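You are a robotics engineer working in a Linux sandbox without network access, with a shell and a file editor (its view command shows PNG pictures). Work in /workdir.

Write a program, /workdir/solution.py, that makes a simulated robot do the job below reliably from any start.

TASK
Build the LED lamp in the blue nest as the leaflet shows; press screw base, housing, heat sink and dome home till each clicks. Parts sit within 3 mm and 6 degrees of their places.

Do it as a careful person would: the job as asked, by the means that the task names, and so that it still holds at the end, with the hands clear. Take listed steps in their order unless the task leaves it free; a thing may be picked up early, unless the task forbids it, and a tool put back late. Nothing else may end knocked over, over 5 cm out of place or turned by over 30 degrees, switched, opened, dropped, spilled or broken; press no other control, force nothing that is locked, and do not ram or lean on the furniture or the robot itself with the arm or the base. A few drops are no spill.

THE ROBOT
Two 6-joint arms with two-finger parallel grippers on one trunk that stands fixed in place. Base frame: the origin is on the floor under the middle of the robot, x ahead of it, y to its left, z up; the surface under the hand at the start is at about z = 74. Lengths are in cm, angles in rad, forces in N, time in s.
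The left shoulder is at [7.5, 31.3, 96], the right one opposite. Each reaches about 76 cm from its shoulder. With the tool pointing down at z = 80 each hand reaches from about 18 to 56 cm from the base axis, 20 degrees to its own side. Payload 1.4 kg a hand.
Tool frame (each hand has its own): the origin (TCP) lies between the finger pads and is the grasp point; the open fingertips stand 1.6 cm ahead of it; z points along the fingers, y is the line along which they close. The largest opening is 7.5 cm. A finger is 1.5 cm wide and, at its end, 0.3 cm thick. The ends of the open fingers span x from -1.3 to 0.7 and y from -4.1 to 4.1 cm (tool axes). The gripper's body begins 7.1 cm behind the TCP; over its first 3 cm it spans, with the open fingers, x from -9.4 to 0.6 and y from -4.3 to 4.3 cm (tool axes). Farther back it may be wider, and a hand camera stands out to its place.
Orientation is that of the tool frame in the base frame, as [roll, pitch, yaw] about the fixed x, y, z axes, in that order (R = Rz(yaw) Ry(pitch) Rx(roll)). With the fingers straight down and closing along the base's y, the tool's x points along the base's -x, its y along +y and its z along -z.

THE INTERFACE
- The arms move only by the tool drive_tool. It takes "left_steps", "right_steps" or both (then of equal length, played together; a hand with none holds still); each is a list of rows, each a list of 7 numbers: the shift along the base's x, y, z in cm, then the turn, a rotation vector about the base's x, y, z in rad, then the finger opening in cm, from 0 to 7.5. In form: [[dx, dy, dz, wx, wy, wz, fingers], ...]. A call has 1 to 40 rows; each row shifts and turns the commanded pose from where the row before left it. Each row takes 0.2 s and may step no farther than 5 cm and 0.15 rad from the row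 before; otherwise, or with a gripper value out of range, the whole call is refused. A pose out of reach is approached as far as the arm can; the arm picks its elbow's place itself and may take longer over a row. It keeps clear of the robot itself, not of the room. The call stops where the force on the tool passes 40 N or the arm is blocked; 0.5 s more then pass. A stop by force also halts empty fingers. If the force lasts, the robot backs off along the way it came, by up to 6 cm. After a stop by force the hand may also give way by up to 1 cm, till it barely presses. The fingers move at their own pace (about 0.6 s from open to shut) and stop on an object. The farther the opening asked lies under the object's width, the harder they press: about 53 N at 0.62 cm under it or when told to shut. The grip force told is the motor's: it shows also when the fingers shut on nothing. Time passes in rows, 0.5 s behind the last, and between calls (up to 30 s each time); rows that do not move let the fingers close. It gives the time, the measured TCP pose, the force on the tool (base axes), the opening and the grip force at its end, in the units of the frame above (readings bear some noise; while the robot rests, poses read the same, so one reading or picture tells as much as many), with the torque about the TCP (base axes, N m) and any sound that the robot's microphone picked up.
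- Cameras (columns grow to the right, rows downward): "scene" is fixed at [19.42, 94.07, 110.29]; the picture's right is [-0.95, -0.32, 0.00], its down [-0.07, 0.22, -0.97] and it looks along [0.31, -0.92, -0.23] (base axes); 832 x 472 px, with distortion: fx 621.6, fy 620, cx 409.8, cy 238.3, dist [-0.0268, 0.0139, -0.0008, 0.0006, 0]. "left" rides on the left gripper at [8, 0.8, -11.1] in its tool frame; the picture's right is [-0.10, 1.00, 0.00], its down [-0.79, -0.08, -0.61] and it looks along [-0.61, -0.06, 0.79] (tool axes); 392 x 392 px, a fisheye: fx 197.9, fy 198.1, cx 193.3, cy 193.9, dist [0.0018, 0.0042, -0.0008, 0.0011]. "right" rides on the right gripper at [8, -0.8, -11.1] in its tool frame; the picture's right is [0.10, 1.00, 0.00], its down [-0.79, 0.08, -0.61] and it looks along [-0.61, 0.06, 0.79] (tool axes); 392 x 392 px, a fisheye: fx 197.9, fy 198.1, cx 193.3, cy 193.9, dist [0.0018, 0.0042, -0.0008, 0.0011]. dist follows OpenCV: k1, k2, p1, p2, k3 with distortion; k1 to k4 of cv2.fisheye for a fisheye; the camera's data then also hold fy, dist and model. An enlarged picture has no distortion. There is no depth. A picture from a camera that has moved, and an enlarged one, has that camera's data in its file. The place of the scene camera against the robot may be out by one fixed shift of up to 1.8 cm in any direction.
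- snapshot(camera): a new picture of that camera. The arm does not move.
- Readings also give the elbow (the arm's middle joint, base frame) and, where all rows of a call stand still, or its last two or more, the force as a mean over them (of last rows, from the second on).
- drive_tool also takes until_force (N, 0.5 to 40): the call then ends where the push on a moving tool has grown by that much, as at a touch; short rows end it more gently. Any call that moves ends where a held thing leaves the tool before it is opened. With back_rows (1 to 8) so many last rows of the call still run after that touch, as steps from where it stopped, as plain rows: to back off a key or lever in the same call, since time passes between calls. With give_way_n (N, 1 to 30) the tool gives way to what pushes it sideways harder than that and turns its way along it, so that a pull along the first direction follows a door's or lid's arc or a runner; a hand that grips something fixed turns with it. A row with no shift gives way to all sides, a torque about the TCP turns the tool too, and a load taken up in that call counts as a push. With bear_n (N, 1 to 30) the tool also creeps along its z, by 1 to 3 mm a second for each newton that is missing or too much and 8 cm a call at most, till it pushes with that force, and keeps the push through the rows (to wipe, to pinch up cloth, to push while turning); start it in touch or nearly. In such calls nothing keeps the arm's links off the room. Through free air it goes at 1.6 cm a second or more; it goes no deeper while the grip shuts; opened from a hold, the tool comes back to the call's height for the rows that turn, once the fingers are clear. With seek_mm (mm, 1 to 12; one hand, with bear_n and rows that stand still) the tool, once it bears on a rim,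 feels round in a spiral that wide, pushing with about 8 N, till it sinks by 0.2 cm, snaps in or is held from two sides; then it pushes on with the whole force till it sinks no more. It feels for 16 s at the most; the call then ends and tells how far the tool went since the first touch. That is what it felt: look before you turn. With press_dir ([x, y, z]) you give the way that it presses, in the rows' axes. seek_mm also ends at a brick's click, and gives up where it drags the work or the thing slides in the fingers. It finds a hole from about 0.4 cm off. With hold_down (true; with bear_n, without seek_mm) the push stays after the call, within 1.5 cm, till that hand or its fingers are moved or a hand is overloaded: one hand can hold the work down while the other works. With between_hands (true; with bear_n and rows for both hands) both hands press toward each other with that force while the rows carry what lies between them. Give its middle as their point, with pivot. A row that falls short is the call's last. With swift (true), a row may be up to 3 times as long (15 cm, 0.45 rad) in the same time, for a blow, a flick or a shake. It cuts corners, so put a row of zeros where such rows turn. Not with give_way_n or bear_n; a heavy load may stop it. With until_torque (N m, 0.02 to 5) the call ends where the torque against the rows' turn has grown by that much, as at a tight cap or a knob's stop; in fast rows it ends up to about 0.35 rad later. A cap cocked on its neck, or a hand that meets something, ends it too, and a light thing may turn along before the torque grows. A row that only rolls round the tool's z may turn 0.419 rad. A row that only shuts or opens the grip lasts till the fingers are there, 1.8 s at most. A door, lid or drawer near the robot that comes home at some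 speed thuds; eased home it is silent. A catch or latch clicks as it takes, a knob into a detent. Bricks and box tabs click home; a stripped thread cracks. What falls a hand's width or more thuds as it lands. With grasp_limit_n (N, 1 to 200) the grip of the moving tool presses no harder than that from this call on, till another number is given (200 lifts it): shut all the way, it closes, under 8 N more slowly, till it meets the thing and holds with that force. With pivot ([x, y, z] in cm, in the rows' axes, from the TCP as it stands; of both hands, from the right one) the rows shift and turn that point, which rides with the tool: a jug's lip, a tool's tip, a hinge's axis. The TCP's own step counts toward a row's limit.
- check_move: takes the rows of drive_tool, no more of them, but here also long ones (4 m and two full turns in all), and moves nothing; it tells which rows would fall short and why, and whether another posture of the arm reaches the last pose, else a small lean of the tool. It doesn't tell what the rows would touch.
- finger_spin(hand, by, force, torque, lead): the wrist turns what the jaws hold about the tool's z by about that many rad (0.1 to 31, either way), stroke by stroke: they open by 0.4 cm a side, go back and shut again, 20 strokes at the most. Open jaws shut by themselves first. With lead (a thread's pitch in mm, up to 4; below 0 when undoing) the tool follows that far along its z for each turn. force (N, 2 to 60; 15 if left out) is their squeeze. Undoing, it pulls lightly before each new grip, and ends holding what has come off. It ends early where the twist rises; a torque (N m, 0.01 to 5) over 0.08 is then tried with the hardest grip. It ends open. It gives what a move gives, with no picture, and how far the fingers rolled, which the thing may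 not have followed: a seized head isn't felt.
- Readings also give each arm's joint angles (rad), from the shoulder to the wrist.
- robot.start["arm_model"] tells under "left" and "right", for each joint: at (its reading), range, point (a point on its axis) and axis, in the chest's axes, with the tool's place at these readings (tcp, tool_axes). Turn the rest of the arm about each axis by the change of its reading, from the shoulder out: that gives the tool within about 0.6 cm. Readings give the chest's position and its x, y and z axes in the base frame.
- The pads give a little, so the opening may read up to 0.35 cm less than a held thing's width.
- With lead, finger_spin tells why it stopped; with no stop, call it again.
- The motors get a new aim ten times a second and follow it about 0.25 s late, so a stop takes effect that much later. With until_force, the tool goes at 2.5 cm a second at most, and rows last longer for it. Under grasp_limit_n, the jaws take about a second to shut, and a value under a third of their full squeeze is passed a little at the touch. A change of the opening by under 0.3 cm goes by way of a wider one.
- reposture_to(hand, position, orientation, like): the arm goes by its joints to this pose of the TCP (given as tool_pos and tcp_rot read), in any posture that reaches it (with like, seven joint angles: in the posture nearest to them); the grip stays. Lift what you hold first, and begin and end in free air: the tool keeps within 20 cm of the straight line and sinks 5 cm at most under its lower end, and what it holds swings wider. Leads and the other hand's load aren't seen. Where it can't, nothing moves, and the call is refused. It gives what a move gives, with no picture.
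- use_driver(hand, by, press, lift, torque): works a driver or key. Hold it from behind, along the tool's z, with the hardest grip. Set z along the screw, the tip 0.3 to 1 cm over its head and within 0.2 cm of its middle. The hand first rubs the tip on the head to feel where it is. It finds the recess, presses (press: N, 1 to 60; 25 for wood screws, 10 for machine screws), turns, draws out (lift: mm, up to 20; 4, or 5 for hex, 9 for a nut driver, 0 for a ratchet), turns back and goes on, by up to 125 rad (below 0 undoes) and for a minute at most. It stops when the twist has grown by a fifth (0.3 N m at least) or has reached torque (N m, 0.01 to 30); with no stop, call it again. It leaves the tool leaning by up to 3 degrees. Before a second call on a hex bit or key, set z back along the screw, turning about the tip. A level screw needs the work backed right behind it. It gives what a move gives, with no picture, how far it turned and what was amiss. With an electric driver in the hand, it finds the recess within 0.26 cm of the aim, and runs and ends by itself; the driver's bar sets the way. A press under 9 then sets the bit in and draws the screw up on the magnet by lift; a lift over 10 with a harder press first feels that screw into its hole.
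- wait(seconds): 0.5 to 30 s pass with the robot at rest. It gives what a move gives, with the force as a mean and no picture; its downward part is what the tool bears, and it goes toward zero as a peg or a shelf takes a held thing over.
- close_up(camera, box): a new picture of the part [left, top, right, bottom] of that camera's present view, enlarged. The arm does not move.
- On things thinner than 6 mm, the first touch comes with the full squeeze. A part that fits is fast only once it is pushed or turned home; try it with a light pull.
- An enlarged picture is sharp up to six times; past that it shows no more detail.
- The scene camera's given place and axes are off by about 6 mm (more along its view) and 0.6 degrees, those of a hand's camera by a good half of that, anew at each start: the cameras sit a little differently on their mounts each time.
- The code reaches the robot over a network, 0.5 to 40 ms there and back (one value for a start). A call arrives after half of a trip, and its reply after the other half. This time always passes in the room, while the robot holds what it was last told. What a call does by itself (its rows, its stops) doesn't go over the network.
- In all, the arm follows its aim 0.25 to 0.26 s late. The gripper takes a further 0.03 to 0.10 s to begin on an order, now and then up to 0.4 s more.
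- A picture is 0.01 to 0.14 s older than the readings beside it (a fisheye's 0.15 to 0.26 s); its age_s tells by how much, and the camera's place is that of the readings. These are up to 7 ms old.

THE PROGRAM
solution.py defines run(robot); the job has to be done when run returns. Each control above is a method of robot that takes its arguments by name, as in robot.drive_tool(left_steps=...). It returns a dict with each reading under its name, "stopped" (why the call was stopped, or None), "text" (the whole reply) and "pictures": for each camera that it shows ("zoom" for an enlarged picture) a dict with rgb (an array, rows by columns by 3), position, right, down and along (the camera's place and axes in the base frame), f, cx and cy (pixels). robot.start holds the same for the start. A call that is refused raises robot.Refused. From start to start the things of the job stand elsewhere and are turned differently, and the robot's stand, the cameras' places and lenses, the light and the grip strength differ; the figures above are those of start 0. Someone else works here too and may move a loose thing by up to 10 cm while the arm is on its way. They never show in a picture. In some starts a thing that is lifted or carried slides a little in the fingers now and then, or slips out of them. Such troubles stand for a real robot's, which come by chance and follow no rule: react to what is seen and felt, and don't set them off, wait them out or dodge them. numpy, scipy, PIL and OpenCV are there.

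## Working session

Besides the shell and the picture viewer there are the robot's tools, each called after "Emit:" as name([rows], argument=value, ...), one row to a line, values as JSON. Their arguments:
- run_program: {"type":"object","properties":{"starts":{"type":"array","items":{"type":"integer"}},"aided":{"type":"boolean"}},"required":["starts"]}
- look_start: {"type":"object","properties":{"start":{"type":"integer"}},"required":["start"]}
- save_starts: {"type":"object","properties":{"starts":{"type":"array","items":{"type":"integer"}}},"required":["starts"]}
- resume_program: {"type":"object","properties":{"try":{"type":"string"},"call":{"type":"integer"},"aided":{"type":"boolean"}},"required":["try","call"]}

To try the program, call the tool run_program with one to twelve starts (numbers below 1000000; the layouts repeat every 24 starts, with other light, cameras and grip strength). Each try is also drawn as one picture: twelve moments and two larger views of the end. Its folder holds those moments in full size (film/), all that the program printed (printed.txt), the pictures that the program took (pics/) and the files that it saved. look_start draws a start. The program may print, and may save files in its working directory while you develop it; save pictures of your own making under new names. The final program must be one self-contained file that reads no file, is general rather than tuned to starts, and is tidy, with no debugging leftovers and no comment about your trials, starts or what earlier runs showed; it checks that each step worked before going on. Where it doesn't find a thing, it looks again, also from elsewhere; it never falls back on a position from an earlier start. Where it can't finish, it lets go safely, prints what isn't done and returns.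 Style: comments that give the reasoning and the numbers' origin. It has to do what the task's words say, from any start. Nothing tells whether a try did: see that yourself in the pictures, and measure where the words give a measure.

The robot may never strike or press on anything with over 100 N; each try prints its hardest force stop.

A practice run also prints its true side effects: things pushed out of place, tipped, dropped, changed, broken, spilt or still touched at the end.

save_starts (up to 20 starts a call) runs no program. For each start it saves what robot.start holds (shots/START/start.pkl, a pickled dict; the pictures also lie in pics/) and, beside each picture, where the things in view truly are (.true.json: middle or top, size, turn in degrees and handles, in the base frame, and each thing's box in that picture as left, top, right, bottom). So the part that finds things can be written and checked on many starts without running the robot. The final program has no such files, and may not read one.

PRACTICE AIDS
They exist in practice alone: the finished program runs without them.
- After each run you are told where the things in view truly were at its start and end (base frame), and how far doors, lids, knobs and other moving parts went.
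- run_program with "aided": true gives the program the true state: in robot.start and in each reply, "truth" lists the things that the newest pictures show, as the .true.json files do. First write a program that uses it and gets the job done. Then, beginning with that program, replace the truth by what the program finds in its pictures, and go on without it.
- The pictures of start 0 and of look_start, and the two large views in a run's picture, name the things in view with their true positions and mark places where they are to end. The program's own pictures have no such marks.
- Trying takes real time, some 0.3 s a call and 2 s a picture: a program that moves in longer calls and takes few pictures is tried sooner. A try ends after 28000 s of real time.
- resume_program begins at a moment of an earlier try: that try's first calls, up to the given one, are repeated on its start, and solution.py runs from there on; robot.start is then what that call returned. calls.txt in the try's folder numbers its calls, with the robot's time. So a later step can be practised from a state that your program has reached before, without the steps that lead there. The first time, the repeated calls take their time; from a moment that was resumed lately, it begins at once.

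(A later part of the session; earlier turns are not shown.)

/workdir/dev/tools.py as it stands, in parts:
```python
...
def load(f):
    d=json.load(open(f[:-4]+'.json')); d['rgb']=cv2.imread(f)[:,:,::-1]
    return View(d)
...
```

Emit:
run_program(starts=[60,61,62,63,64,65,66,67,68,69,70,71])

```text
start 60: the program ran to its end; ended at 812 s after 742 calls; force stops 0; side effects: none; picture: runs/064_start60/film.png
truly, at the start (base frame, cm): driver sleeve middle [46.8, -15.2, 76.2], turned -92.0 degrees; driver board middle [56.5, 15.9, 77.7], turned -111.0 degrees; diode board middle [58.4, 20.8, 76.3], turned -111.0 degrees; screw base middle [56.3, 3.3, 75.3], turned -53.0 degrees; lamp housing middle [38.9, 13.8, 76.1], turned 41.0 degrees; heat sink middle [57.6, -11.5, 75.0], turned 94.0 degrees; diffuser dome middle [40.7, -7.0, 75.9], turned -100.0 degrees
truly, at the end (base frame, cm): diode board middle [50.9, -0.1, 84.1], turned -90.0 degrees; screw base middle [51.0, 0.0, 77.3], turned 0.0 degrees; lamp housing middle [51.0, 0.0, 79.9], turned 36.0 degrees; heat sink middle [51.0, 0.0, 82.5], turned 107.0 degrees; diffuser dome middle [51.0, 0.0, 84.8], turned -97.0 degrees; parts holder middle [56.5, 15.9, 75.0], turned -111.0 degrees
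Trouble: the screw base is not where it was seen.
Trouble: there is no way to reach the tipped screw base.
Trouble: the diffuser dome is not where it was seen.
The lamp is built; screw base, housing, heat sink and dome are home.

start 61: the program ran to its end; ended at 533 s after 553 calls; force stops 0; side effects: none; picture: runs/064_start61/film.png
truly, at the start (base frame, cm): driver sleeve middle [55.9, -19.0, 76.2], turned -31.0 degrees; driver board middle [52.3, 16.9, 77.7], turned -78.0 degrees; diode board middle [51.3, 22.0, 76.3], turned -78.0 degrees; screw base middle [65.5, -6.4, 75.3], turned -95.0 degrees; lamp housing middle [53.7, -11.8, 76.1], turned 98.0 degrees; heat sink middle [53.0, -30.3, 75.0], turned -56.0 degrees; diffuser dome middle [44.3, -19.3, 75.9], turned -3.0 degrees; parts holder middle [52.3, 16.9, 75.0], turned -78.0 degrees
truly, at the end (base frame, cm): driver sleeve middle [51.0, 0.0, 81.0], turned -84.0 degrees; driver board middle [51.0, 0.1, 81.7], turned -84.0 degrees; diode board middle [51.1, 0.0, 84.1], turned -85.0 degrees; screw base middle [51.0, 0.0, 77.3], turned -49.0 degrees; lamp housing middle [51.0, 0.0, 79.9], turned 115.0 degrees; heat sink middle [51.0, 0.0, 82.5], turned -18.0 degrees; diffuser dome middle [51.0, 0.0, 84.8], turned 19.0 degrees; parts holder middle [52.3, 16.9, 75.0], turned -78.0 degrees
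The lamp is built; screw base, housing, heat sink and dome are home.

start 62: the program ran to its end; ended at 589 s after 613 calls; force stops 0; side effects: none; picture: runs/064_start62/film.png
truly, at the start (base frame, cm): driver sleeve middle [50.6, -13.6, 76.2], turned -40.0 degrees; driver board middle [42.4, 29.1, 77.7], turned -110.0 degrees; diode board middle [44.1, 34.0, 76.3], turned -110.0 degrees; screw base middle [54.8, 18.9, 75.3], turned -86.0 degrees; lamp housing middle [64.5, -14.7, 76.1], turned -73.0 degrees; heat sink middle [32.5, 2.1, 75.0], turned -137.0 degrees; diffuser dome middle [53.8, 0.2, 75.9], turned 76.0 degrees; parts holder middle [42.4, 29.1, 75.0], turned -110.0 degrees
truly, at the end (base frame, cm): driver sleeve middle [46.0, 9.9, 81.0], turned -91.0 degrees; driver board middle [46.0, 9.9, 81.7], turned -92.0 degrees; diode board middle [46.1, 9.9, 84.1], turned -92.0 degrees; screw base middle [46.0, 10.0, 77.3], turned -100.0 degrees; lamp housing middle [46.0, 10.0, 79.9], turned -42.0 degrees; heat sink middle [46.0, 10.0, 82.5], turned -119.0 degrees; diffuser dome middle [46.0, 10.0, 84.8], turned 72.0 degrees; parts holder middle [42.4, 29.1, 75.0], turned -110.0 degrees
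The lamp is built; screw base, housing, heat sink and dome are home.

start 63: the program ran to its end; ended at 572 s after 571 calls; force stops 0; side effects: none; picture: runs/064_start63/film.png
truly, at the start (base frame, cm): driver sleeve middle [56.6, -24.8, 76.2], turned 144.0 degrees; driver board middle [48.1, 24.1, 77.7], turned -54.0 degrees; diode board middle [45.0, 28.3, 76.3], turned -54.0 degrees; screw base middle [35.9, -7.8, 75.3], turned -48.0 degrees; lamp housing middle [34.6, -17.7, 76.1], turned -89.0 degrees; heat sink middle [47.1, -12.3, 75.0], turned -167.0 degrees; diffuser dome middle [53.4, 4.0, 75.9], turned 129.0 degrees; parts holder middle [48.1, 24.1, 75.0], turned -54.0 degrees; leaflet middle [71.2, -0.7, 87.3], turned -86.0 degrees
truly, at the end (base frame, cm): driver sleeve middle [46.0, 5.0, 81.0], turned -92.0 degrees; driver board middle [46.1, 5.1, 81.7], turned -91.0 degrees; diode board middle [46.0, 5.0, 84.1], turned -92.0 degrees; screw base middle [46.0, 5.0, 77.3], turned -43.0 degrees; lamp housing middle [46.0, 5.0, 79.9], turned -71.0 degrees; heat sink middle [46.0, 5.0, 82.5], turned -157.0 degrees; diffuser dome middle [46.0, 5.0, 84.8], turned 126.0 degrees; parts holder middle [48.1, 24.1, 75.0], turned -54.0 degrees
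The lamp is built; screw base, housing, heat sink and dome are home.

start 64: the program ran to its end; ended at 565 s after 609 calls; force stops 0; side effects: none; picture: runs/064_start64/film.png
truly, at the start (base frame, cm): driver sleeve middle [35.4, 9.3, 76.2], turned -124.0 degrees; driver board middle [41.7, 32.0, 77.7], turned -88.0 degrees; diode board middle [41.5, 37.2, 76.3], turned -88.0 degrees; screw base middle [41.7, -10.0, 75.3], turned -167.0 degrees; lamp housing middle [31.3, 16.8, 76.1], turned -35.0 degrees; heat sink middle [32.7, -18.0, 75.0], turned -18.0 degrees; diffuser dome middle [38.0, -2.8, 75.9], turned 151.0 degrees; parts holder middle [41.7, 32.0, 75.0], turned -88.0 degrees; leaflet middle [64.9, 17.0, 87.3], turned -81.0 degrees
truly, at the end (base frame, cm): driver sleeve middle [45.9, 10.0, 81.0], turned -89.0 degrees; driver board middle [45.9, 10.0, 81.7], turned -90.0 degrees; diode board middle [45.9, 10.0, 84.1], turned -90.0 degrees; screw base middle [46.0, 10.0, 77.3], turned -144.0 degrees; lamp housing middle [46.0, 10.0, 79.9], turned -23.0 degrees; heat sink middle [46.0, 10.0, 82.5], turned -6.0 degrees; diffuser dome middle [46.0, 10.0, 84.8], turned 172.0 degrees; parts holder middle [41.7, 31.9, 75.0], turned -88.0 degrees; leaflet middle [64.9, 17.0, 87.3], turned -81.0 degrees
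The lamp is built; screw base, housing, heat sink and dome are home.

start 65: the program ran to its end; ended at 606 s after 623 calls; force stops 0; side effects: none; picture: runs/064_start65/film.png
truly, at the start (base frame, cm): driver sleeve middle [29.1, -1.5, 76.2], turned 59.0 degrees; driver board middle [57.0, 20.8, 77.7], turned -67.0 degrees; diode board middle [55.0, 25.6, 76.3], turned -67.0 degrees; screw base middle [40.1, 7.3, 75.3], turned -107.0 degrees; lamp housing middle [59.8, 3.6, 76.1], turned 151.0 degrees; heat sink middle [43.8, -23.2, 75.0], turned -69.0 degrees; diffuser dome middle [51.1, -13.4, 75.9], turned 51.0 degrees
truly, at the end (base frame, cm): driver sleeve middle [51.0, 0.0, 81.0], turned 101.0 degrees; driver board middle [51.0, 0.0, 81.7], turned -79.0 degrees; diode board middle [51.0, 0.0, 84.1], turned -80.0 degrees; screw base middle [51.0, 0.0, 77.3], turned -98.0 degrees; lamp housing middle [51.0, 0.0, 79.9], turned 153.0 degrees; heat sink middle [51.0, 0.0, 82.5], turned -37.0 degrees; diffuser dome middle [51.0, 0.0, 84.8], turned 74.0 degrees; parts holder middle [57.0, 20.8, 75.0], turned -67.0 degrees
The lamp is built; screw base, housing, heat sink and dome are home.

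start 66: the program ran to its end; ended at 659 s after 747 calls; force stops 0; side effects: none; picture: runs/064_start66/film.png
truly, at the start (base frame, cm): driver sleeve middle [42.0, -18.5, 76.2], turned -98.0 degrees; driver board middle [52.9, 17.7, 77.7], turned -106.0 degrees; diode board middle [54.3, 22.7, 76.3], turned -106.0 degrees; screw base middle [45.1, -11.1, 75.3], turned 104.0 degrees; lamp housing middle [38.4, 6.1, 76.1], turned -135.0 degrees; heat sink middle [54.2, -14.0, 75.0], turned -3.0 degrees; diffuser dome middle [59.3, 2.8, 75.9], turned 154.0 degrees
truly, at the end (base frame, cm): driver sleeve middle [51.0, -0.1, 81.0], turned -84.0 degrees; driver board middle [51.0, -0.1, 81.7], turned -86.0 degrees; diode board middle [51.0, -0.1, 84.1], turned -86.0 degrees; screw base middle [51.0, 0.0, 77.3], turned 111.0 degrees; lamp housing middle [51.0, 0.0, 79.9], turned -134.0 degrees; heat sink middle [51.0, 0.0, 82.5], turned 15.0 degrees; diffuser dome middle [51.0, 0.0, 84.8], turned 142.0 degrees; parts holder middle [52.9, 17.7, 75.0], turned -106.0 degrees
Trouble: the driver board does not go in.
The lamp is built; screw base, housing, heat sink and dome are home.

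start 67: the program ran to its end; ended at 531 s after 565 calls; force stops 0; side effects: none; picture: runs/064_start67/film.png
truly, at the start (base frame, cm): driver sleeve middle [50.6, 0.0, 76.2], turned -94.0 degrees; driver board middle [46.4, 28.7, 77.7], turned -91.0 degrees; diode board middle [46.5, 33.9, 76.3], turned -91.0 degrees; screw base middle [37.7, 34.7, 75.3], turned 25.0 degrees; lamp housing middle [43.5, -2.0, 76.1], turned 37.0 degrees; heat sink middle [41.7, -20.4, 75.0], turned 38.0 degrees; diffuser dome middle [29.9, 16.1, 75.9], turned 124.0 degrees; parts holder middle [46.4, 28.7, 75.0], turned -91.0 degrees; leaflet middle [72.5, 14.8, 87.3], turned -76.0 degrees
truly, at the end (base frame, cm): driver sleeve middle [46.0, 10.0, 81.0], turned -93.0 degrees; driver board middle [46.0, 10.0, 81.7], turned -93.0 degrees; diode board middle [46.0, 10.0, 84.1], turned -93.0 degrees; screw base middle [46.0, 10.0, 77.3], turned -14.0 degrees; lamp housing middle [46.0, 10.0, 79.9], turned 46.0 degrees; heat sink middle [46.0, 10.0, 82.5], turned 64.0 degrees; diffuser dome middle [46.0, 10.0, 84.8], turned 143.0 degrees; parts holder middle [46.4, 28.7, 75.0], turned -91.0 degrees
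The lamp is built; screw base, housing, heat sink and dome are home.

start 68: the program ran to its end; ended at 545 s after 571 calls; force stops 0; side effects: none; picture: runs/064_start68/film.png
truly, at the start (base frame, cm): driver sleeve middle [42.0, -14.3, 76.2], turned -148.0 degrees; driver board middle [50.3, 21.0, 77.7], turned -100.0 degrees; diode board middle [51.2, 26.1, 76.3], turned -100.0 degrees; screw base middle [35.9, 21.6, 75.3], turned 23.0 degrees; lamp housing middle [33.8, -2.0, 76.1], turned -175.0 degrees; heat sink middle [58.9, -5.8, 75.0], turned -66.0 degrees; diffuser dome middle [51.0, -14.9, 75.9], turned 37.0 degrees; parts holder middle [50.3, 21.0, 75.0], turned -100.0 degrees
truly, at the end (base frame, cm): driver sleeve middle [46.0, 0.0, 81.0], turned -88.0 degrees; driver board middle [46.0, 0.0, 81.7], turned -88.0 degrees; diode board middle [46.0, 0.0, 84.1], turned -89.0 degrees; screw base middle [46.0, 0.0, 77.3], turned 2.0 degrees; lamp housing middle [46.0, 0.0, 79.9], turned 175.0 degrees; heat sink middle [46.0, 0.0, 82.5], turned -51.0 degrees; diffuser dome middle [46.0, 0.0, 84.8], turned 56.0 degrees; parts holder middle [50.3, 21.0, 75.0], turned -100.0 degrees
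The lamp is built; screw base, housing, heat sink and dome are home.

start 69: the program ran to its end; ended at 580 s after 572 calls; force stops 0; side effects: none; picture: runs/064_start69/film.png
truly, at the start (base frame, cm): driver sleeve middle [41.2, 0.1, 76.2], turned 124.0 degrees; driver board middle [53.7, 24.7, 77.7], turned -103.0 degrees; diode board middle [54.8, 29.7, 76.3], turned -103.0 degrees; screw base middle [35.8, 34.7, 75.3], turned 54.0 degrees; lamp housing middle [43.0, 11.8, 76.1], turned 83.0 degrees; heat sink middle [59.3, -13.1, 75.0], turned -160.0 degrees; diffuser dome middle [61.0, 6.6, 75.9], turned 177.0 degrees; parts holder middle [53.7, 24.7, 75.0], turned -103.0 degrees
truly, at the end (base frame, cm): driver sleeve middle [51.0, 5.0, 81.0], turned 89.0 degrees; driver board middle [51.0, 5.0, 81.7], turned -92.0 degrees; diode board middle [51.0, 4.9, 84.1], turned -92.0 degrees; screw base middle [51.0, 5.0, 77.3], turned 14.0 degrees; lamp housing middle [51.0, 5.0, 79.9], turned 78.0 degrees; heat sink middle [51.0, 5.0, 82.5], turned -143.0 degrees; diffuser dome middle [51.0, 5.0, 84.8], turned 153.0 degrees; parts holder middle [53.7, 24.7, 75.0], turned -103.0 degrees
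The lamp is built; screw base, housing, heat sink and dome are home.

start 70: the program ran to its end; ended at 578 s after 600 calls; force stops 0; side effects: none; picture: runs/064_start70/film.png
truly, at the start (base frame, cm): driver sleeve middle [41.0, -22.7, 76.2], turned -72.0 degrees; driver board middle [46.1, 15.9, 77.7], turned -53.0 degrees; diode board middle [43.0, 20.1, 76.3], turned -53.0 degrees; screw base middle [53.0, -20.3, 75.3], turned -148.0 degrees; lamp housing middle [30.2, 1.6, 76.1], turned -60.0 degrees; heat sink middle [58.4, -8.4, 75.0], turned 128.0 degrees; diffuser dome middle [40.0, -39.0, 75.9], turned -156.0 degrees; parts holder middle [46.1, 15.9, 75.0], turned -53.0 degrees
truly, at the end (base frame, cm): driver sleeve middle [46.0, -5.0, 81.0], turned -93.0 degrees; driver board middle [46.0, -5.0, 81.7], turned -93.0 degrees; diode board middle [46.1, -5.1, 84.1], turned -93.0 degrees; screw base middle [46.0, -5.0, 77.3], turned -131.0 degrees; lamp housing middle [46.0, -5.0, 79.9], turned -74.0 degrees; heat sink middle [46.0, -5.0, 82.5], turned 116.0 degrees; diffuser dome middle [46.0, -5.0, 84.8], turned -112.0 degrees; parts holder middle [46.1, 15.9, 75.0], turned -54.0 degrees
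The lamp is built; screw base, housing, heat sink and dome are home.

start 71: the program ran to its end; ended at 557 s after 588 calls; force stops 0; side effects: none; picture: runs/064_start71/film.png
truly, at the start (base frame, cm): driver sleeve middle [40.9, -0.5, 76.2], turned -63.0 degrees; driver board middle [52.9, 22.4, 77.7], turned -79.0 degrees; diode board middle [51.8, 27.5, 76.3], turned -79.0 degrees; screw base middle [43.6, 14.4, 75.3], turned 0.0 degrees; lamp housing middle [53.8, 0.3, 76.1], turned -165.0 degrees; heat sink middle [35.0, -14.2, 75.0], turned -166.0 degrees; diffuser dome middle [61.2, -17.6, 75.9], turned 128.0 degrees
truly, at the end (base frame, cm): driver sleeve middle [46.0, 5.0, 81.0], turned -93.0 degrees; driver board middle [46.0, 5.0, 81.7], turned -93.0 degrees; diode board middle [45.9, 4.9, 84.1], turned -95.0 degrees; screw base middle [46.0, 5.0, 77.3], turned -14.0 degrees; lamp housing middle [46.0, 5.0, 79.9], turned -170.0 degrees; heat sink middle [46.0, 5.0, 82.5], turned -157.0 degrees; diffuser dome middle [46.0, 5.0, 84.8], turned 153.0 degrees; parts holder middle [52.9, 22.4, 75.0], turned -79.0 degrees
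Trouble: the right arm was stopped: stopped in row 10 (right hand): the held thing left the tool; the commanded pose is now the measured one.
Trouble: the heat sink has slipped out of the fingers.
The lamp is built; screw base, housing, heat sink and dome are home.
```

View /workdir/runs/064_start60/film.png

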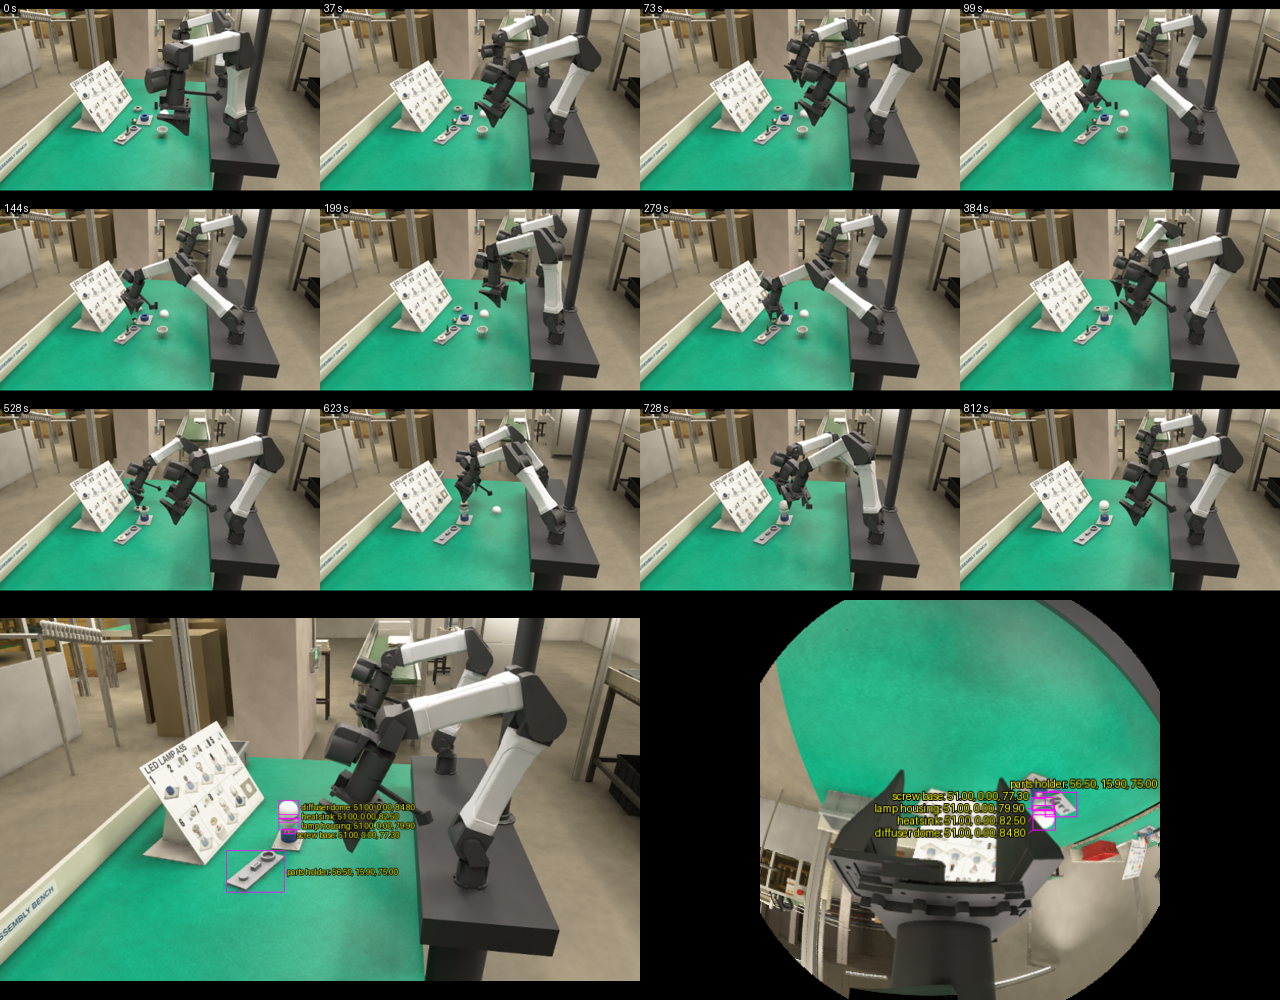

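```bash
cd /workdir/runs/064_start60; ls; ls pics | wc -l; head -5 calls.txt | cut -c1-300; grep -n -i "heard\|snap\b\|pop\|thud\|click" calls.txt | cut -c1-200 | head -40
```

```text
calls.txt
film
film.png
pics
printed.txt
solution.py
774
1 2.6 s drive_tool
2 2.8 s close_up
3 5.2 s drive_tool
4 5.5 s close_up
5 8.5 s drive_tool
```

```bash
cd /workdir/dev; cat picsheet.py; ls ../runs/064_start60/pics | sed -n '1,5p;400,405p'; grep -n " 5[0-9][0-9]\.[0-9] s" ../runs/064_start60/calls.txt | sed -n '1p;$p'; grep -n " 6[0-9][0-9]\.[0-9] s" ../runs/064_start60/calls.txt | sed -n '1p;$p'
```

```text
"""picsheet.py RUNDIR from to : the program's pictures of a try, with the tool's place"""
import sys,glob,json,cv2,numpy as np
d=f'/workdir/runs/{sys.argv[1]}/pics'; a,b=int(sys.argv[2]),int(sys.argv[3]); st=int(sys.argv[4]) if len(sys.argv)>4 else 1; ims=[]
fs=[f for f in sorted(glob.glob(d+'/*.png')) if a<=int(f.split('/')[-1].split('_')[0])<=b][::st]
for f in fs:
    j=json.load(open(f[:-4]+'.json')); im=cv2.imread(f); s=300/max(im.shape[:2]); im=cv2.resize(im,None,fx=s,fy=s,interpolation=cv2.INTER_AREA)
    t=np.zeros((300,300,3),np.uint8); t[:im.shape[0],:im.shape[1]]=im[:300,:300]
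    cv2.putText(t,f.split('/')[-1][:4]+str(np.round(j['position'],1).tolist()),(3,14),0,.45,(255,255,255),1); ims.append(t)
while len(ims)%5: ims.append(np.zeros_like(ims[0]))
cv2.imwrite('/tmp/m.png',np.vstack([np.hstack(ims[i:i+5]) for i in range(0,len(ims),5)]))
000_left.json
000_left.png
000_right.json
000_right.png
000_scene.json
400_zoom.png
401_zoom.json
401_zoom.png
403_zoom.json
403_zoom.png
405_zoom.json
441:441 500.5 s drive_tool
541:541 599.7 s drive_tool
542:542 600.0 s close_up
634:634 698.3 s drive_tool
```

```bash
cd /workdir/dev; python3 picsheet.py 064_start60 380 660 15
```

```text
(no output)
```

View /tmp/m.png

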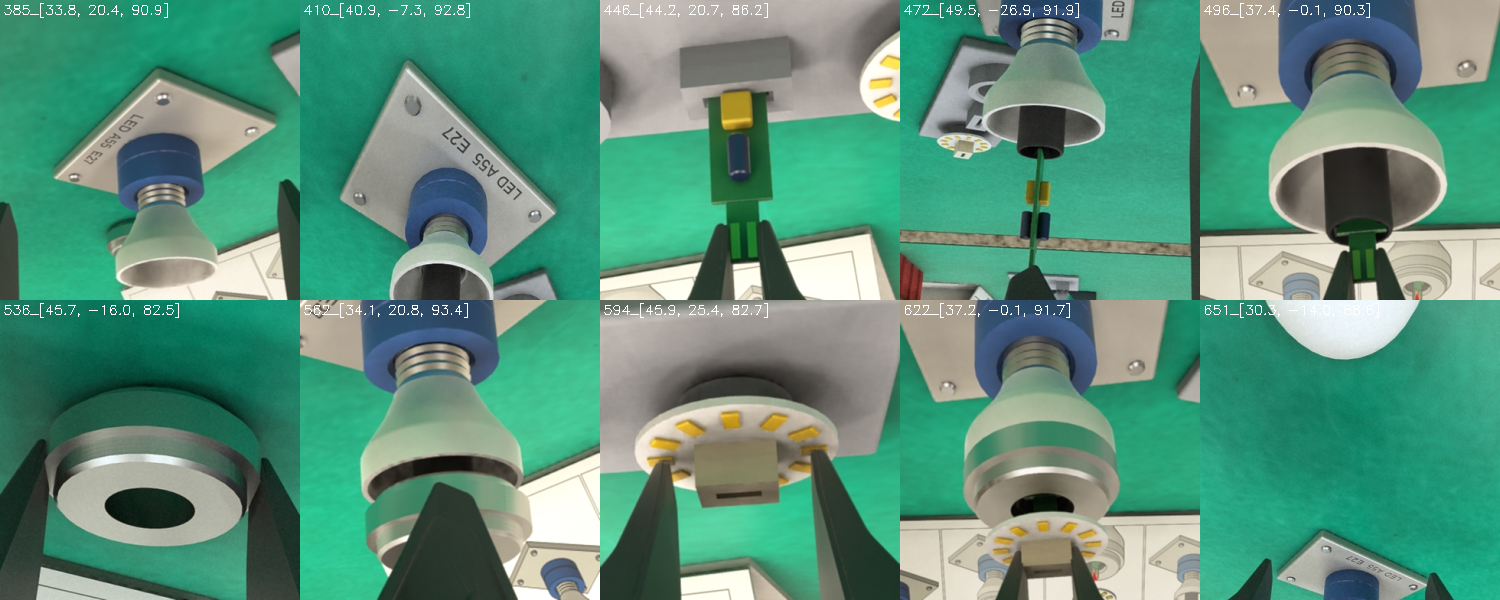

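Emit:
run_program(starts=[408,409,410,411,412,413,414,415,416,417,418,419])

```text
start 408: the program ran to its end; ended at 599 s after 641 calls; force stops 0; side effects: none; picture: runs/065_start408/film.png
truly, at the start (base frame, cm): driver sleeve middle [56.1, 6.1, 76.2], turned -142.0 degrees; driver board middle [52.2, 27.2, 77.7], turned -110.0 degrees; diode board middle [53.9, 32.1, 76.3], turned -110.0 degrees; screw base middle [32.2, 14.1, 75.3], turned 134.0 degrees; lamp housing middle [46.1, 13.4, 76.1], turned 85.0 degrees; heat sink middle [37.6, -4.6, 75.0], turned -111.0 degrees; diffuser dome middle [44.8, -16.3, 75.9], turned -89.0 degrees
truly, at the end (base frame, cm): driver sleeve middle [51.0, 5.0, 81.0], turned -89.0 degrees; driver board middle [51.0, 5.0, 81.7], turned -89.0 degrees; diode board middle [51.0, 5.0, 84.1], turned -90.0 degrees; screw base middle [51.0, 5.0, 77.3], turned 139.0 degrees; lamp housing middle [51.0, 5.0, 79.9], turned 84.0 degrees; heat sink middle [51.0, 5.0, 82.5], turned -99.0 degrees; diffuser dome middle [51.0, 5.0, 84.8], turned -71.0 degrees; parts holder middle [52.1, 27.2, 75.0], turned -110.0 degrees
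The lamp is built; screw base, housing, heat sink and dome are home.

start 409: the program ran to its end; ended at 731 s after 728 calls; force stops 0; side effects: none; picture: runs/065_start409/film.png
truly, at the start (base frame, cm): driver sleeve middle [33.8, -28.3, 76.2], turned -19.0 degrees; driver board middle [48.8, 15.6, 77.7], turned -103.0 degrees; diode board middle [49.9, 20.7, 76.3], turned -103.0 degrees; screw base middle [26.4, 16.2, 75.3], turned 82.0 degrees; lamp housing middle [47.0, -25.2, 76.1], turned 115.0 degrees; heat sink middle [33.7, 2.6, 75.0], turned -5.0 degrees; diffuser dome middle [26.7, -9.1, 75.9], turned -170.0 degrees; parts holder middle [48.8, 15.6, 75.0], turned -103.0 degrees
truly, at the end (base frame, cm): driver sleeve middle [46.0, -5.1, 81.0], turned 90.0 degrees; driver board middle [46.0, -5.0, 81.7], turned -90.0 degrees; screw base middle [46.0, -5.0, 77.3], turned -49.0 degrees; lamp housing middle [46.0, -5.0, 79.9], turned 141.0 degrees; heat sink middle [46.0, -5.0, 82.5], turned -22.0 degrees; diffuser dome middle [46.0, -5.0, 84.8], turned 159.0 degrees; parts holder middle [48.8, 15.7, 75.0], turned -103.0 degrees
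Trouble: the screw base is not where it was seen.
The lamp is built; screw base, housing, heat sink and dome are home.

start 410: the program ran to its end; ended at 492 s after 510 calls; force stops 0; side effects: none; picture: runs/065_start410/film.png
truly, at the start (base frame, cm): driver sleeve middle [58.6, 6.5, 76.2], turned 54.0 degrees; driver board middle [49.7, 23.1, 77.7], turned -98.0 degrees; diode board middle [50.4, 28.2, 76.3], turned -98.0 degrees; screw base middle [40.1, -7.2, 75.3], turned 163.0 degrees; lamp housing middle [46.1, -15.8, 76.1], turned 50.0 degrees; heat sink middle [31.4, -3.4, 75.0], turned 56.0 degrees; diffuser dome middle [37.8, 8.3, 75.9], turned -123.0 degrees; parts holder middle [49.7, 23.1, 75.0], turned -98.0 degrees
truly, at the end (base frame, cm): driver sleeve middle [46.1, 0.0, 81.0], turned 86.0 degrees; driver board middle [46.1, 0.0, 81.7], turned -94.0 degrees; diode board middle [46.1, -0.1, 84.1], turned -95.0 degrees; screw base middle [46.0, 0.0, 77.3], turned 163.0 degrees; lamp housing middle [46.0, 0.0, 79.9], turned 63.0 degrees; heat sink middle [46.0, 0.0, 82.5], turned 46.0 degrees; diffuser dome middle [46.0, 0.0, 84.8], turned -128.0 degrees; parts holder middle [49.7, 23.1, 75.0], turned -98.0 degrees
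The lamp is built; screw base, housing, heat sink and dome are home.

start 411: the program ran to its end; ended at 518 s after 530 calls; force stops 0; side effects: none; picture: runs/065_start411/film.png
truly, at the start (base frame, cm): driver sleeve middle [29.4, -26.7, 76.2], turned 151.0 degrees; driver board middle [53.2, 12.6, 77.7], turned -123.0 degrees; diode board middle [56.0, 17.0, 76.3], turned -123.0 degrees; screw base middle [42.0, 8.7, 75.3], turned 168.0 degrees; lamp housing middle [45.4, -18.2, 76.1], turned 97.0 degrees; heat sink middle [36.6, -14.7, 75.0], turned 82.0 degrees; diffuser dome middle [53.7, -23.1, 75.9], turned 177.0 degrees; parts holder middle [53.2, 12.6, 75.0], turned -123.0 degrees
truly, at the end (base frame, cm): driver sleeve middle [46.0, -5.0, 81.0], turned 91.0 degrees; driver board middle [46.0, -5.0, 81.7], turned -89.0 degrees; diode board middle [46.1, -5.0, 84.1], turned -90.0 degrees; screw base middle [46.0, -5.0, 77.3], turned 157.0 degrees; lamp housing middle [46.0, -5.0, 79.9], turned 78.0 degrees; heat sink middle [46.0, -5.0, 82.5], turned 86.0 degrees; diffuser dome middle [46.0, -5.0, 84.8], turned -158.0 degrees; parts holder middle [53.1, 12.6, 75.0], turned -123.0 degrees
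Trouble: the lamp housing is not where it was seen.
The lamp is built; screw base, housing, heat sink and dome are home.

start 412: the program ran to its end; ended at 584 s after 594 calls; force stops 0; side effects: none; picture: runs/065_start412/film.png
truly, at the start (base frame, cm): driver sleeve middle [52.2, -5.6, 76.2], turned -127.0 degrees; driver board middle [45.6, 32.3, 77.7], turned -101.0 degrees; diode board middle [46.6, 37.4, 76.3], turned -101.0 degrees; screw base middle [64.2, 6.4, 75.3], turned -175.0 degrees; lamp housing middle [40.6, 12.1, 76.1], turned 91.0 degrees; heat sink middle [38.6, -13.6, 75.0], turned 59.0 degrees; diffuser dome middle [57.7, 6.1, 75.9], turned 18.0 degrees; parts holder middle [45.6, 32.3, 75.0], turned -101.0 degrees
truly, at the end (base frame, cm): driver sleeve middle [50.9, 10.0, 81.0], turned -88.0 degrees; driver board middle [51.0, 10.0, 81.7], turned -88.0 degrees; screw base middle [51.0, 10.0, 77.3], turned -175.0 degrees; lamp housing middle [51.0, 10.0, 79.9], turned 93.0 degrees; heat sink middle [51.0, 10.0, 82.5], turned 83.0 degrees; diffuser dome middle [51.0, 10.0, 84.8], turned 37.0 degrees; parts holder middle [45.6, 32.3, 75.0], turned -101.0 degrees
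Trouble: the screw base is not where it was seen.
The lamp is built; screw base, housing, heat sink and dome are home.

start 413: the program ran to its end; ended at 580 s after 594 calls; force stops 0; side effects: none; picture: runs/065_start413/film.png
truly, at the start (base frame, cm): driver sleeve middle [57.8, 4.6, 76.2], turned 119.0 degrees; driver board middle [49.2, 25.3, 77.7], turned -99.0 degrees; diode board middle [50.1, 30.5, 76.3], turned -99.0 degrees; screw base middle [31.0, 2.5, 75.3], turned 7.0 degrees; lamp housing middle [46.6, -9.8, 76.1], turned 3.0 degrees; heat sink middle [30.4, -8.6, 75.0], turned 0.0 degrees; diffuser dome middle [34.4, 9.5, 75.9], turned 63.0 degrees; parts holder middle [49.2, 25.3, 75.0], turned -99.0 degrees
truly, at the end (base frame, cm): driver sleeve middle [46.0, 5.0, 81.0], turned 84.0 degrees; driver board middle [46.0, 4.9, 81.7], turned -96.0 degrees; diode board middle [45.9, 5.0, 84.1], turned -96.0 degrees; screw base middle [46.0, 5.0, 77.3], turned 17.0 degrees; lamp housing middle [46.0, 5.0, 79.9], turned 21.0 degrees; heat sink middle [46.0, 5.0, 82.5], turned -6.0 degrees; diffuser dome middle [46.0, 5.0, 84.8], turned 61.0 degrees; parts holder middle [49.2, 25.3, 75.0], turned -99.0 degrees
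The lamp is built; screw base, housing, heat sink and dome are home.

start 414: the program ran to its end; ended at 519 s after 547 calls; force stops 0; side effects: none; picture: runs/065_start414/film.png
truly, at the start (base frame, cm): driver sleeve middle [48.7, -17.2, 76.2], turned 99.0 degrees; driver board middle [38.4, 24.4, 77.7], turned -63.0 degrees; diode board middle [36.1, 29.0, 76.3], turned -63.0 degrees; screw base middle [54.0, 1.4, 75.3], turned -164.0 degrees; lamp housing middle [62.9, 16.5, 76.1], turned 38.0 degrees; heat sink middle [38.0, 8.3, 75.0], turned -52.0 degrees; diffuser dome middle [62.1, -1.7, 75.9], turned -120.0 degrees; parts holder middle [38.4, 24.4, 75.0], turned -63.0 degrees
truly, at the end (base frame, cm): driver sleeve middle [51.1, 10.0, 81.0], turned 94.0 degrees; driver board middle [51.0, 10.1, 81.7], turned -86.0 degrees; diode board middle [51.0, 10.0, 84.1], turned -88.0 degrees; screw base middle [51.0, 10.0, 77.3], turned -143.0 degrees; lamp housing middle [51.0, 10.0, 79.9], turned 30.0 degrees; heat sink middle [51.0, 10.0, 82.5], turned -38.0 degrees; diffuser dome middle [51.0, 10.0, 84.8], turned -122.0 degrees; parts holder middle [38.4, 24.4, 75.0], turned -63.0 degrees
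The lamp is built; screw base, housing, heat sink and dome are home.

start 415: the program ran to its end; ended at 508 s after 511 calls; force stops 0; side effects: none; picture: runs/065_start415/film.png
truly, at the start (base frame, cm): driver sleeve middle [39.8, 11.0, 76.2], turned -155.0 degrees; driver board middle [54.0, 19.7, 77.7], turned -118.0 degrees; diode board middle [56.4, 24.3, 76.3], turned -118.0 degrees; screw base middle [54.2, -20.7, 75.3], turned -148.0 degrees; lamp housing middle [40.1, -24.2, 76.1], turned -67.0 degrees; heat sink middle [46.2, -13.0, 75.0], turned -129.0 degrees; diffuser dome middle [30.8, 2.6, 75.9], turned -105.0 degrees
truly, at the end (base frame, cm): driver sleeve middle [46.0, 0.0, 81.0], turned -92.0 degrees; driver board middle [46.0, 0.0, 81.7], turned -92.0 degrees; diode board middle [46.1, 0.0, 84.1], turned -92.0 degrees; screw base middle [46.0, 0.0, 77.3], turned -122.0 degrees; lamp housing middle [46.0, 0.0, 79.9], turned -40.0 degrees; heat sink middle [46.0, 0.0, 82.5], turned -117.0 degrees; diffuser dome middle [46.0, 0.0, 84.8], turned -96.0 degrees; parts holder middle [54.0, 19.7, 75.0], turned -118.0 degrees
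The lamp is built; screw base, housing, heat sink and dome are home.

start 416: the program ran to its end; ended at 526 s after 528 calls; force stops 0; side effects: none; picture: runs/065_start416/film.png
truly, at the start (base frame, cm): driver sleeve middle [55.2, 3.8, 76.2], turned -13.0 degrees; driver board middle [49.0, 24.4, 77.7], turned -90.0 degrees; diode board middle [49.0, 29.6, 76.3], turned -90.0 degrees; screw base middle [56.4, 24.3, 75.3], turned 88.0 degrees; lamp housing middle [34.6, -8.5, 76.1], turned 50.0 degrees; heat sink middle [54.0, -17.3, 75.0], turned -99.0 degrees; diffuser dome middle [47.6, -8.5, 75.9], turned 100.0 degrees; parts holder middle [49.0, 24.4, 75.0], turned -90.0 degrees
truly, at the end (base frame, cm): driver sleeve middle [46.0, 4.9, 81.0], turned -89.0 degrees; driver board middle [46.0, 4.9, 81.7], turned -89.0 degrees; diode board middle [46.0, 5.0, 84.1], turned -90.0 degrees; screw base middle [46.0, 5.0, 77.3], turned 67.0 degrees; lamp housing middle [46.0, 5.0, 79.9], turned 57.0 degrees; heat sink middle [46.0, 5.0, 82.5], turned -72.0 degrees; diffuser dome middle [46.0, 5.0, 84.8], turned 115.0 degrees; parts holder middle [49.0, 24.4, 75.0], turned -90.0 degrees
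The lamp is built; screw base, housing, heat sink and dome are home.

start 417: the program ran to its end; ended at 513 s after 542 calls; force stops 0; side effects: none; picture: runs/065_start417/film.png
truly, at the start (base frame, cm): driver sleeve middle [39.5, -11.9, 76.2], turned 34.0 degrees; driver board middle [40.2, 6.4, 77.7], turned -107.0 degrees; diode board middle [41.8, 11.4, 76.3], turned -107.0 degrees; screw base middle [32.1, -10.9, 75.3], turned 55.0 degrees; lamp housing middle [56.1, 9.2, 76.1], turned -43.0 degrees; heat sink middle [49.9, -20.7, 75.0], turned -103.0 degrees; diffuser dome middle [51.2, -38.0, 75.9], turned 152.0 degrees; parts holder middle [40.2, 6.4, 75.0], turned -107.0 degrees
truly, at the end (base frame, cm): driver sleeve middle [51.0, -5.1, 81.0], turned 92.0 degrees; driver board middle [51.0, -5.1, 81.7], turned -88.0 degrees; diode board middle [51.0, -5.1, 84.1], turned -86.0 degrees; screw base middle [51.0, -5.0, 77.3], turned 48.0 degrees; lamp housing middle [51.0, -5.0, 79.9], turned -59.0 degrees; heat sink middle [51.0, -5.0, 82.5], turned -86.0 degrees; diffuser dome middle [51.0, -5.0, 84.8], turned -168.0 degrees; parts holder middle [40.2, 6.4, 75.0], turned -107.0 degrees
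The lamp is built; screw base, housing, heat sink and dome are home.

start 418: the program ran to its end; ended at 551 s after 571 calls; force stops 0; side effects: none; picture: runs/065_start418/film.png
truly, at the start (base frame, cm): driver sleeve middle [45.5, -9.9, 76.2], turned 47.0 degrees; driver board middle [43.7, 21.7, 77.7], turned -119.0 degrees; diode board middle [46.2, 26.3, 76.3], turned -119.0 degrees; screw base middle [63.1, 7.5, 75.3], turned -155.0 degrees; lamp housing middle [63.2, -1.8, 76.1], turned 23.0 degrees; heat sink middle [34.4, -18.7, 75.0], turned -59.0 degrees; diffuser dome middle [44.3, -17.4, 75.9], turned 97.0 degrees; parts holder middle [43.7, 21.7, 75.0], turned -119.0 degrees
truly, at the end (base frame, cm): driver sleeve middle [51.0, -0.1, 81.0], turned 90.0 degrees; driver board middle [51.0, -0.1, 81.7], turned -90.0 degrees; diode board middle [51.0, 0.0, 84.1], turned -90.0 degrees; screw base middle [51.0, 0.0, 77.3], turned -170.0 degrees; lamp housing middle [51.0, 0.0, 79.9], turned 31.0 degrees; heat sink middle [51.0, 0.0, 82.5], turned -48.0 degrees; diffuser dome middle [51.0, 0.0, 84.8], turned 109.0 degrees; parts holder middle [43.7, 21.7, 75.0], turned -119.0 degrees
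The lamp is built; screw base, housing, heat sink and dome are home.

start 419: the program ran to its end; ended at 658 s after 679 calls; force stops 0; side effects: none; picture: runs/065_start419/film.png
truly, at the start (base frame, cm): driver sleeve middle [53.2, -33.8, 76.2], turned -72.0 degrees; driver board middle [35.1, 15.6, 77.7], turned -57.0 degrees; diode board middle [32.2, 19.9, 76.3], turned -57.0 degrees; screw base middle [31.0, -16.4, 75.3], turned -35.0 degrees; lamp housing middle [54.1, -25.9, 76.1], turned 111.0 degrees; heat sink middle [53.2, 6.9, 75.0], turned 127.0 degrees; diffuser dome middle [54.8, -11.8, 75.9], turned -88.0 degrees; parts holder middle [35.1, 15.6, 75.0], turned -57.0 degrees
truly, at the end (base frame, cm): driver sleeve middle [46.0, -5.0, 81.0], turned -91.0 degrees; driver board middle [45.9, -5.0, 81.7], turned -91.0 degrees; diode board middle [46.0, -4.9, 84.1], turned -91.0 degrees; screw base middle [46.0, -5.0, 77.3], turned -52.0 degrees; lamp housing middle [46.0, -5.0, 79.9], turned 139.0 degrees; heat sink middle [46.0, -5.0, 82.5], turned 140.0 degrees; diffuser dome middle [46.0, -5.0, 84.8], turned -82.0 degrees; parts holder middle [35.1, 15.6, 75.0], turned -57.0 degrees
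The lamp is built; screw base, housing, heat sink and dome are home.
```

```bash
cd /workdir; ls shots | head -50 | tr '\n' ' '; echo; ls shots/5/pics; python3 -c "
import json;print(json.dumps(json.load(open('shots/5/pics/000_scene.true.json')))[:1800])"; sed -n 1,40p dev/layouts.py
```

```text
0 1 10 11 12 13 14 15 16 17 18 19 2 20 21 22 23 3 4 5 6 7 8 9 
000_left.json
000_left.png
000_left.true.json
000_right.json
000_right.png
000_right.true.json
000_scene.json
000_scene.png
000_scene.true.json
{"time_s": 0.0, "things": [{"name": "driver sleeve", "centre": [57.8, 4.6, 76.2], "size": [2.1, 2.1, 4.4], "yaw": 119.0, "tilt": 0, "foot_top_z": [74.0, 78.4], "box": [474, 266, 484, 288]}, {"name": "driver board", "centre": [49.2, 25.3, 77.7], "size": [1.5, 1.2, 5.8], "yaw": -99.0, "tilt": 0, "foot_top_z": [74.8, 80.6], "box": [373, 256, 379, 277]}, {"name": "diode board", "centre": [50.1, 30.5, 76.3], "size": [4.1, 4.1, 1.0], "yaw": -99.0, "tilt": 0, "foot_top_z": [75.8, 76.8], "box": [356, 265, 367, 275]}, {"name": "screw base", "centre": [31.0, 2.5, 75.3], "size": [2.6, 2.6, 2.6], "yaw": 7.0, "tilt": 0, "foot_top_z": [74.0, 76.6], "box": [430, 335, 445, 345]}, {"name": "lamp housing", "centre": [46.6, -9.8, 76.1], "size": [5.4, 5.4, 4.2], "yaw": 3.0, "tilt": 0, "foot_top_z": [74.0, 78.2], "box": [515, 299, 545, 328]}, {"name": "heat sink", "centre": [30.4, -8.6, 75.0], "size": [5.4, 5.4, 2.0], "yaw": 0.0, "tilt": 0, "foot_top_z": [74.0, 76.0], "box": [483, 350, 511, 362]}, {"name": "diffuser dome", "centre": [34.4, 9.5, 75.9], "size": [5.5, 5.5, 3.8], "yaw": 63.0, "tilt": 0, "foot_top_z": [74.0, 77.8], "box": [397, 313, 426, 339]}, {"name": "parts holder", "centre": [49.2, 25.3, 75.0], "size": [17.0, 6.4, 2.0], "yaw": -99.0, "tilt": 0, "foot_top_z": [74.0, 76.0], "box":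 [357, 270, 416, 300]}]}
import json,glob,pickle,types,numpy as np
from lamp import *
NESTS={0:(51,5),1:(46,-5),2:(46,0),3:(46,-5),4:(51,10),5:(46,5),6:(51,10),7:(46,0),8:(46,5),9:(51,-5),10:(51,0),11:(46,-5),12:(51,0),13:(51,0),14:(46,10),15:(46,5),16:(46,10),17:(51,0),18:(51,0),19:(46,10),20:(46,0),21:(51,5),22:(46,-5),23:(46,5)}
def truth(n):
    t={}
    for f in glob.glob(f'/workdir/shots/{n}/pics/*.true.json'):
        t.update({x['name']:x for x in json.load(open(f))['things']})
    return t
def bench(n):
    s=pickle.load(open(f'/workdir/shots/{n}/start.pkl','rb')); b=Bench(types.SimpleNamespace(start=s)); t=truth(n)
    for k in PARTS:
        if k.name in t: x=t[k.name]; b.where[k]=pose((*x['centre'][:2],max(x['foot_top_z'][0],74)))@spun(np.radians(x['yaw']))
    b.where[HOLDER]=b.where[BOARD]@inverse(ON_HOLDER[BOARD]); b.where[DIODES]=b.where[HOLDER]@ON_HOLDER[DIODES]
    b.where[NEST]=pose((*NESTS[n],74))@spun(-np.pi/2)
    return b
if __name__=='__main__':
    for n in range(24):
        t=truth(n); print(n,NESTS[n],*[f"{k.name.split()[-1][:3]}{t[k.name]['centre'][:2]}"+(f"/{t[k.name]['yaw']:.0f}" if k is BOARD else '')+(f" TILT{t[k.name]['tilt']}" if t[k.name]['tilt']>2 else '') if k.name in t else 'MISSING' for k in PARTS if k is not DIODES], t.get('leaflet',{}).get('centre',''),t.get('leaflet',{}).get('size',''))
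```

```bash
cd /workdir/dev; python3 picsheet.py 065_start409 540 728 14; cp /tmp/m.png /tmp/a.png; python3 picsheet.py 065_start412 400 594 14; python3 -c "
import cv2,numpy as np
cv2.imwrite('/tmp/m.png',np.vstack([cv2.imread('/tmp/a.png')[:600],cv2.imread('/tmp/m.png')[:600]]))"
```

```text
(no output)
```

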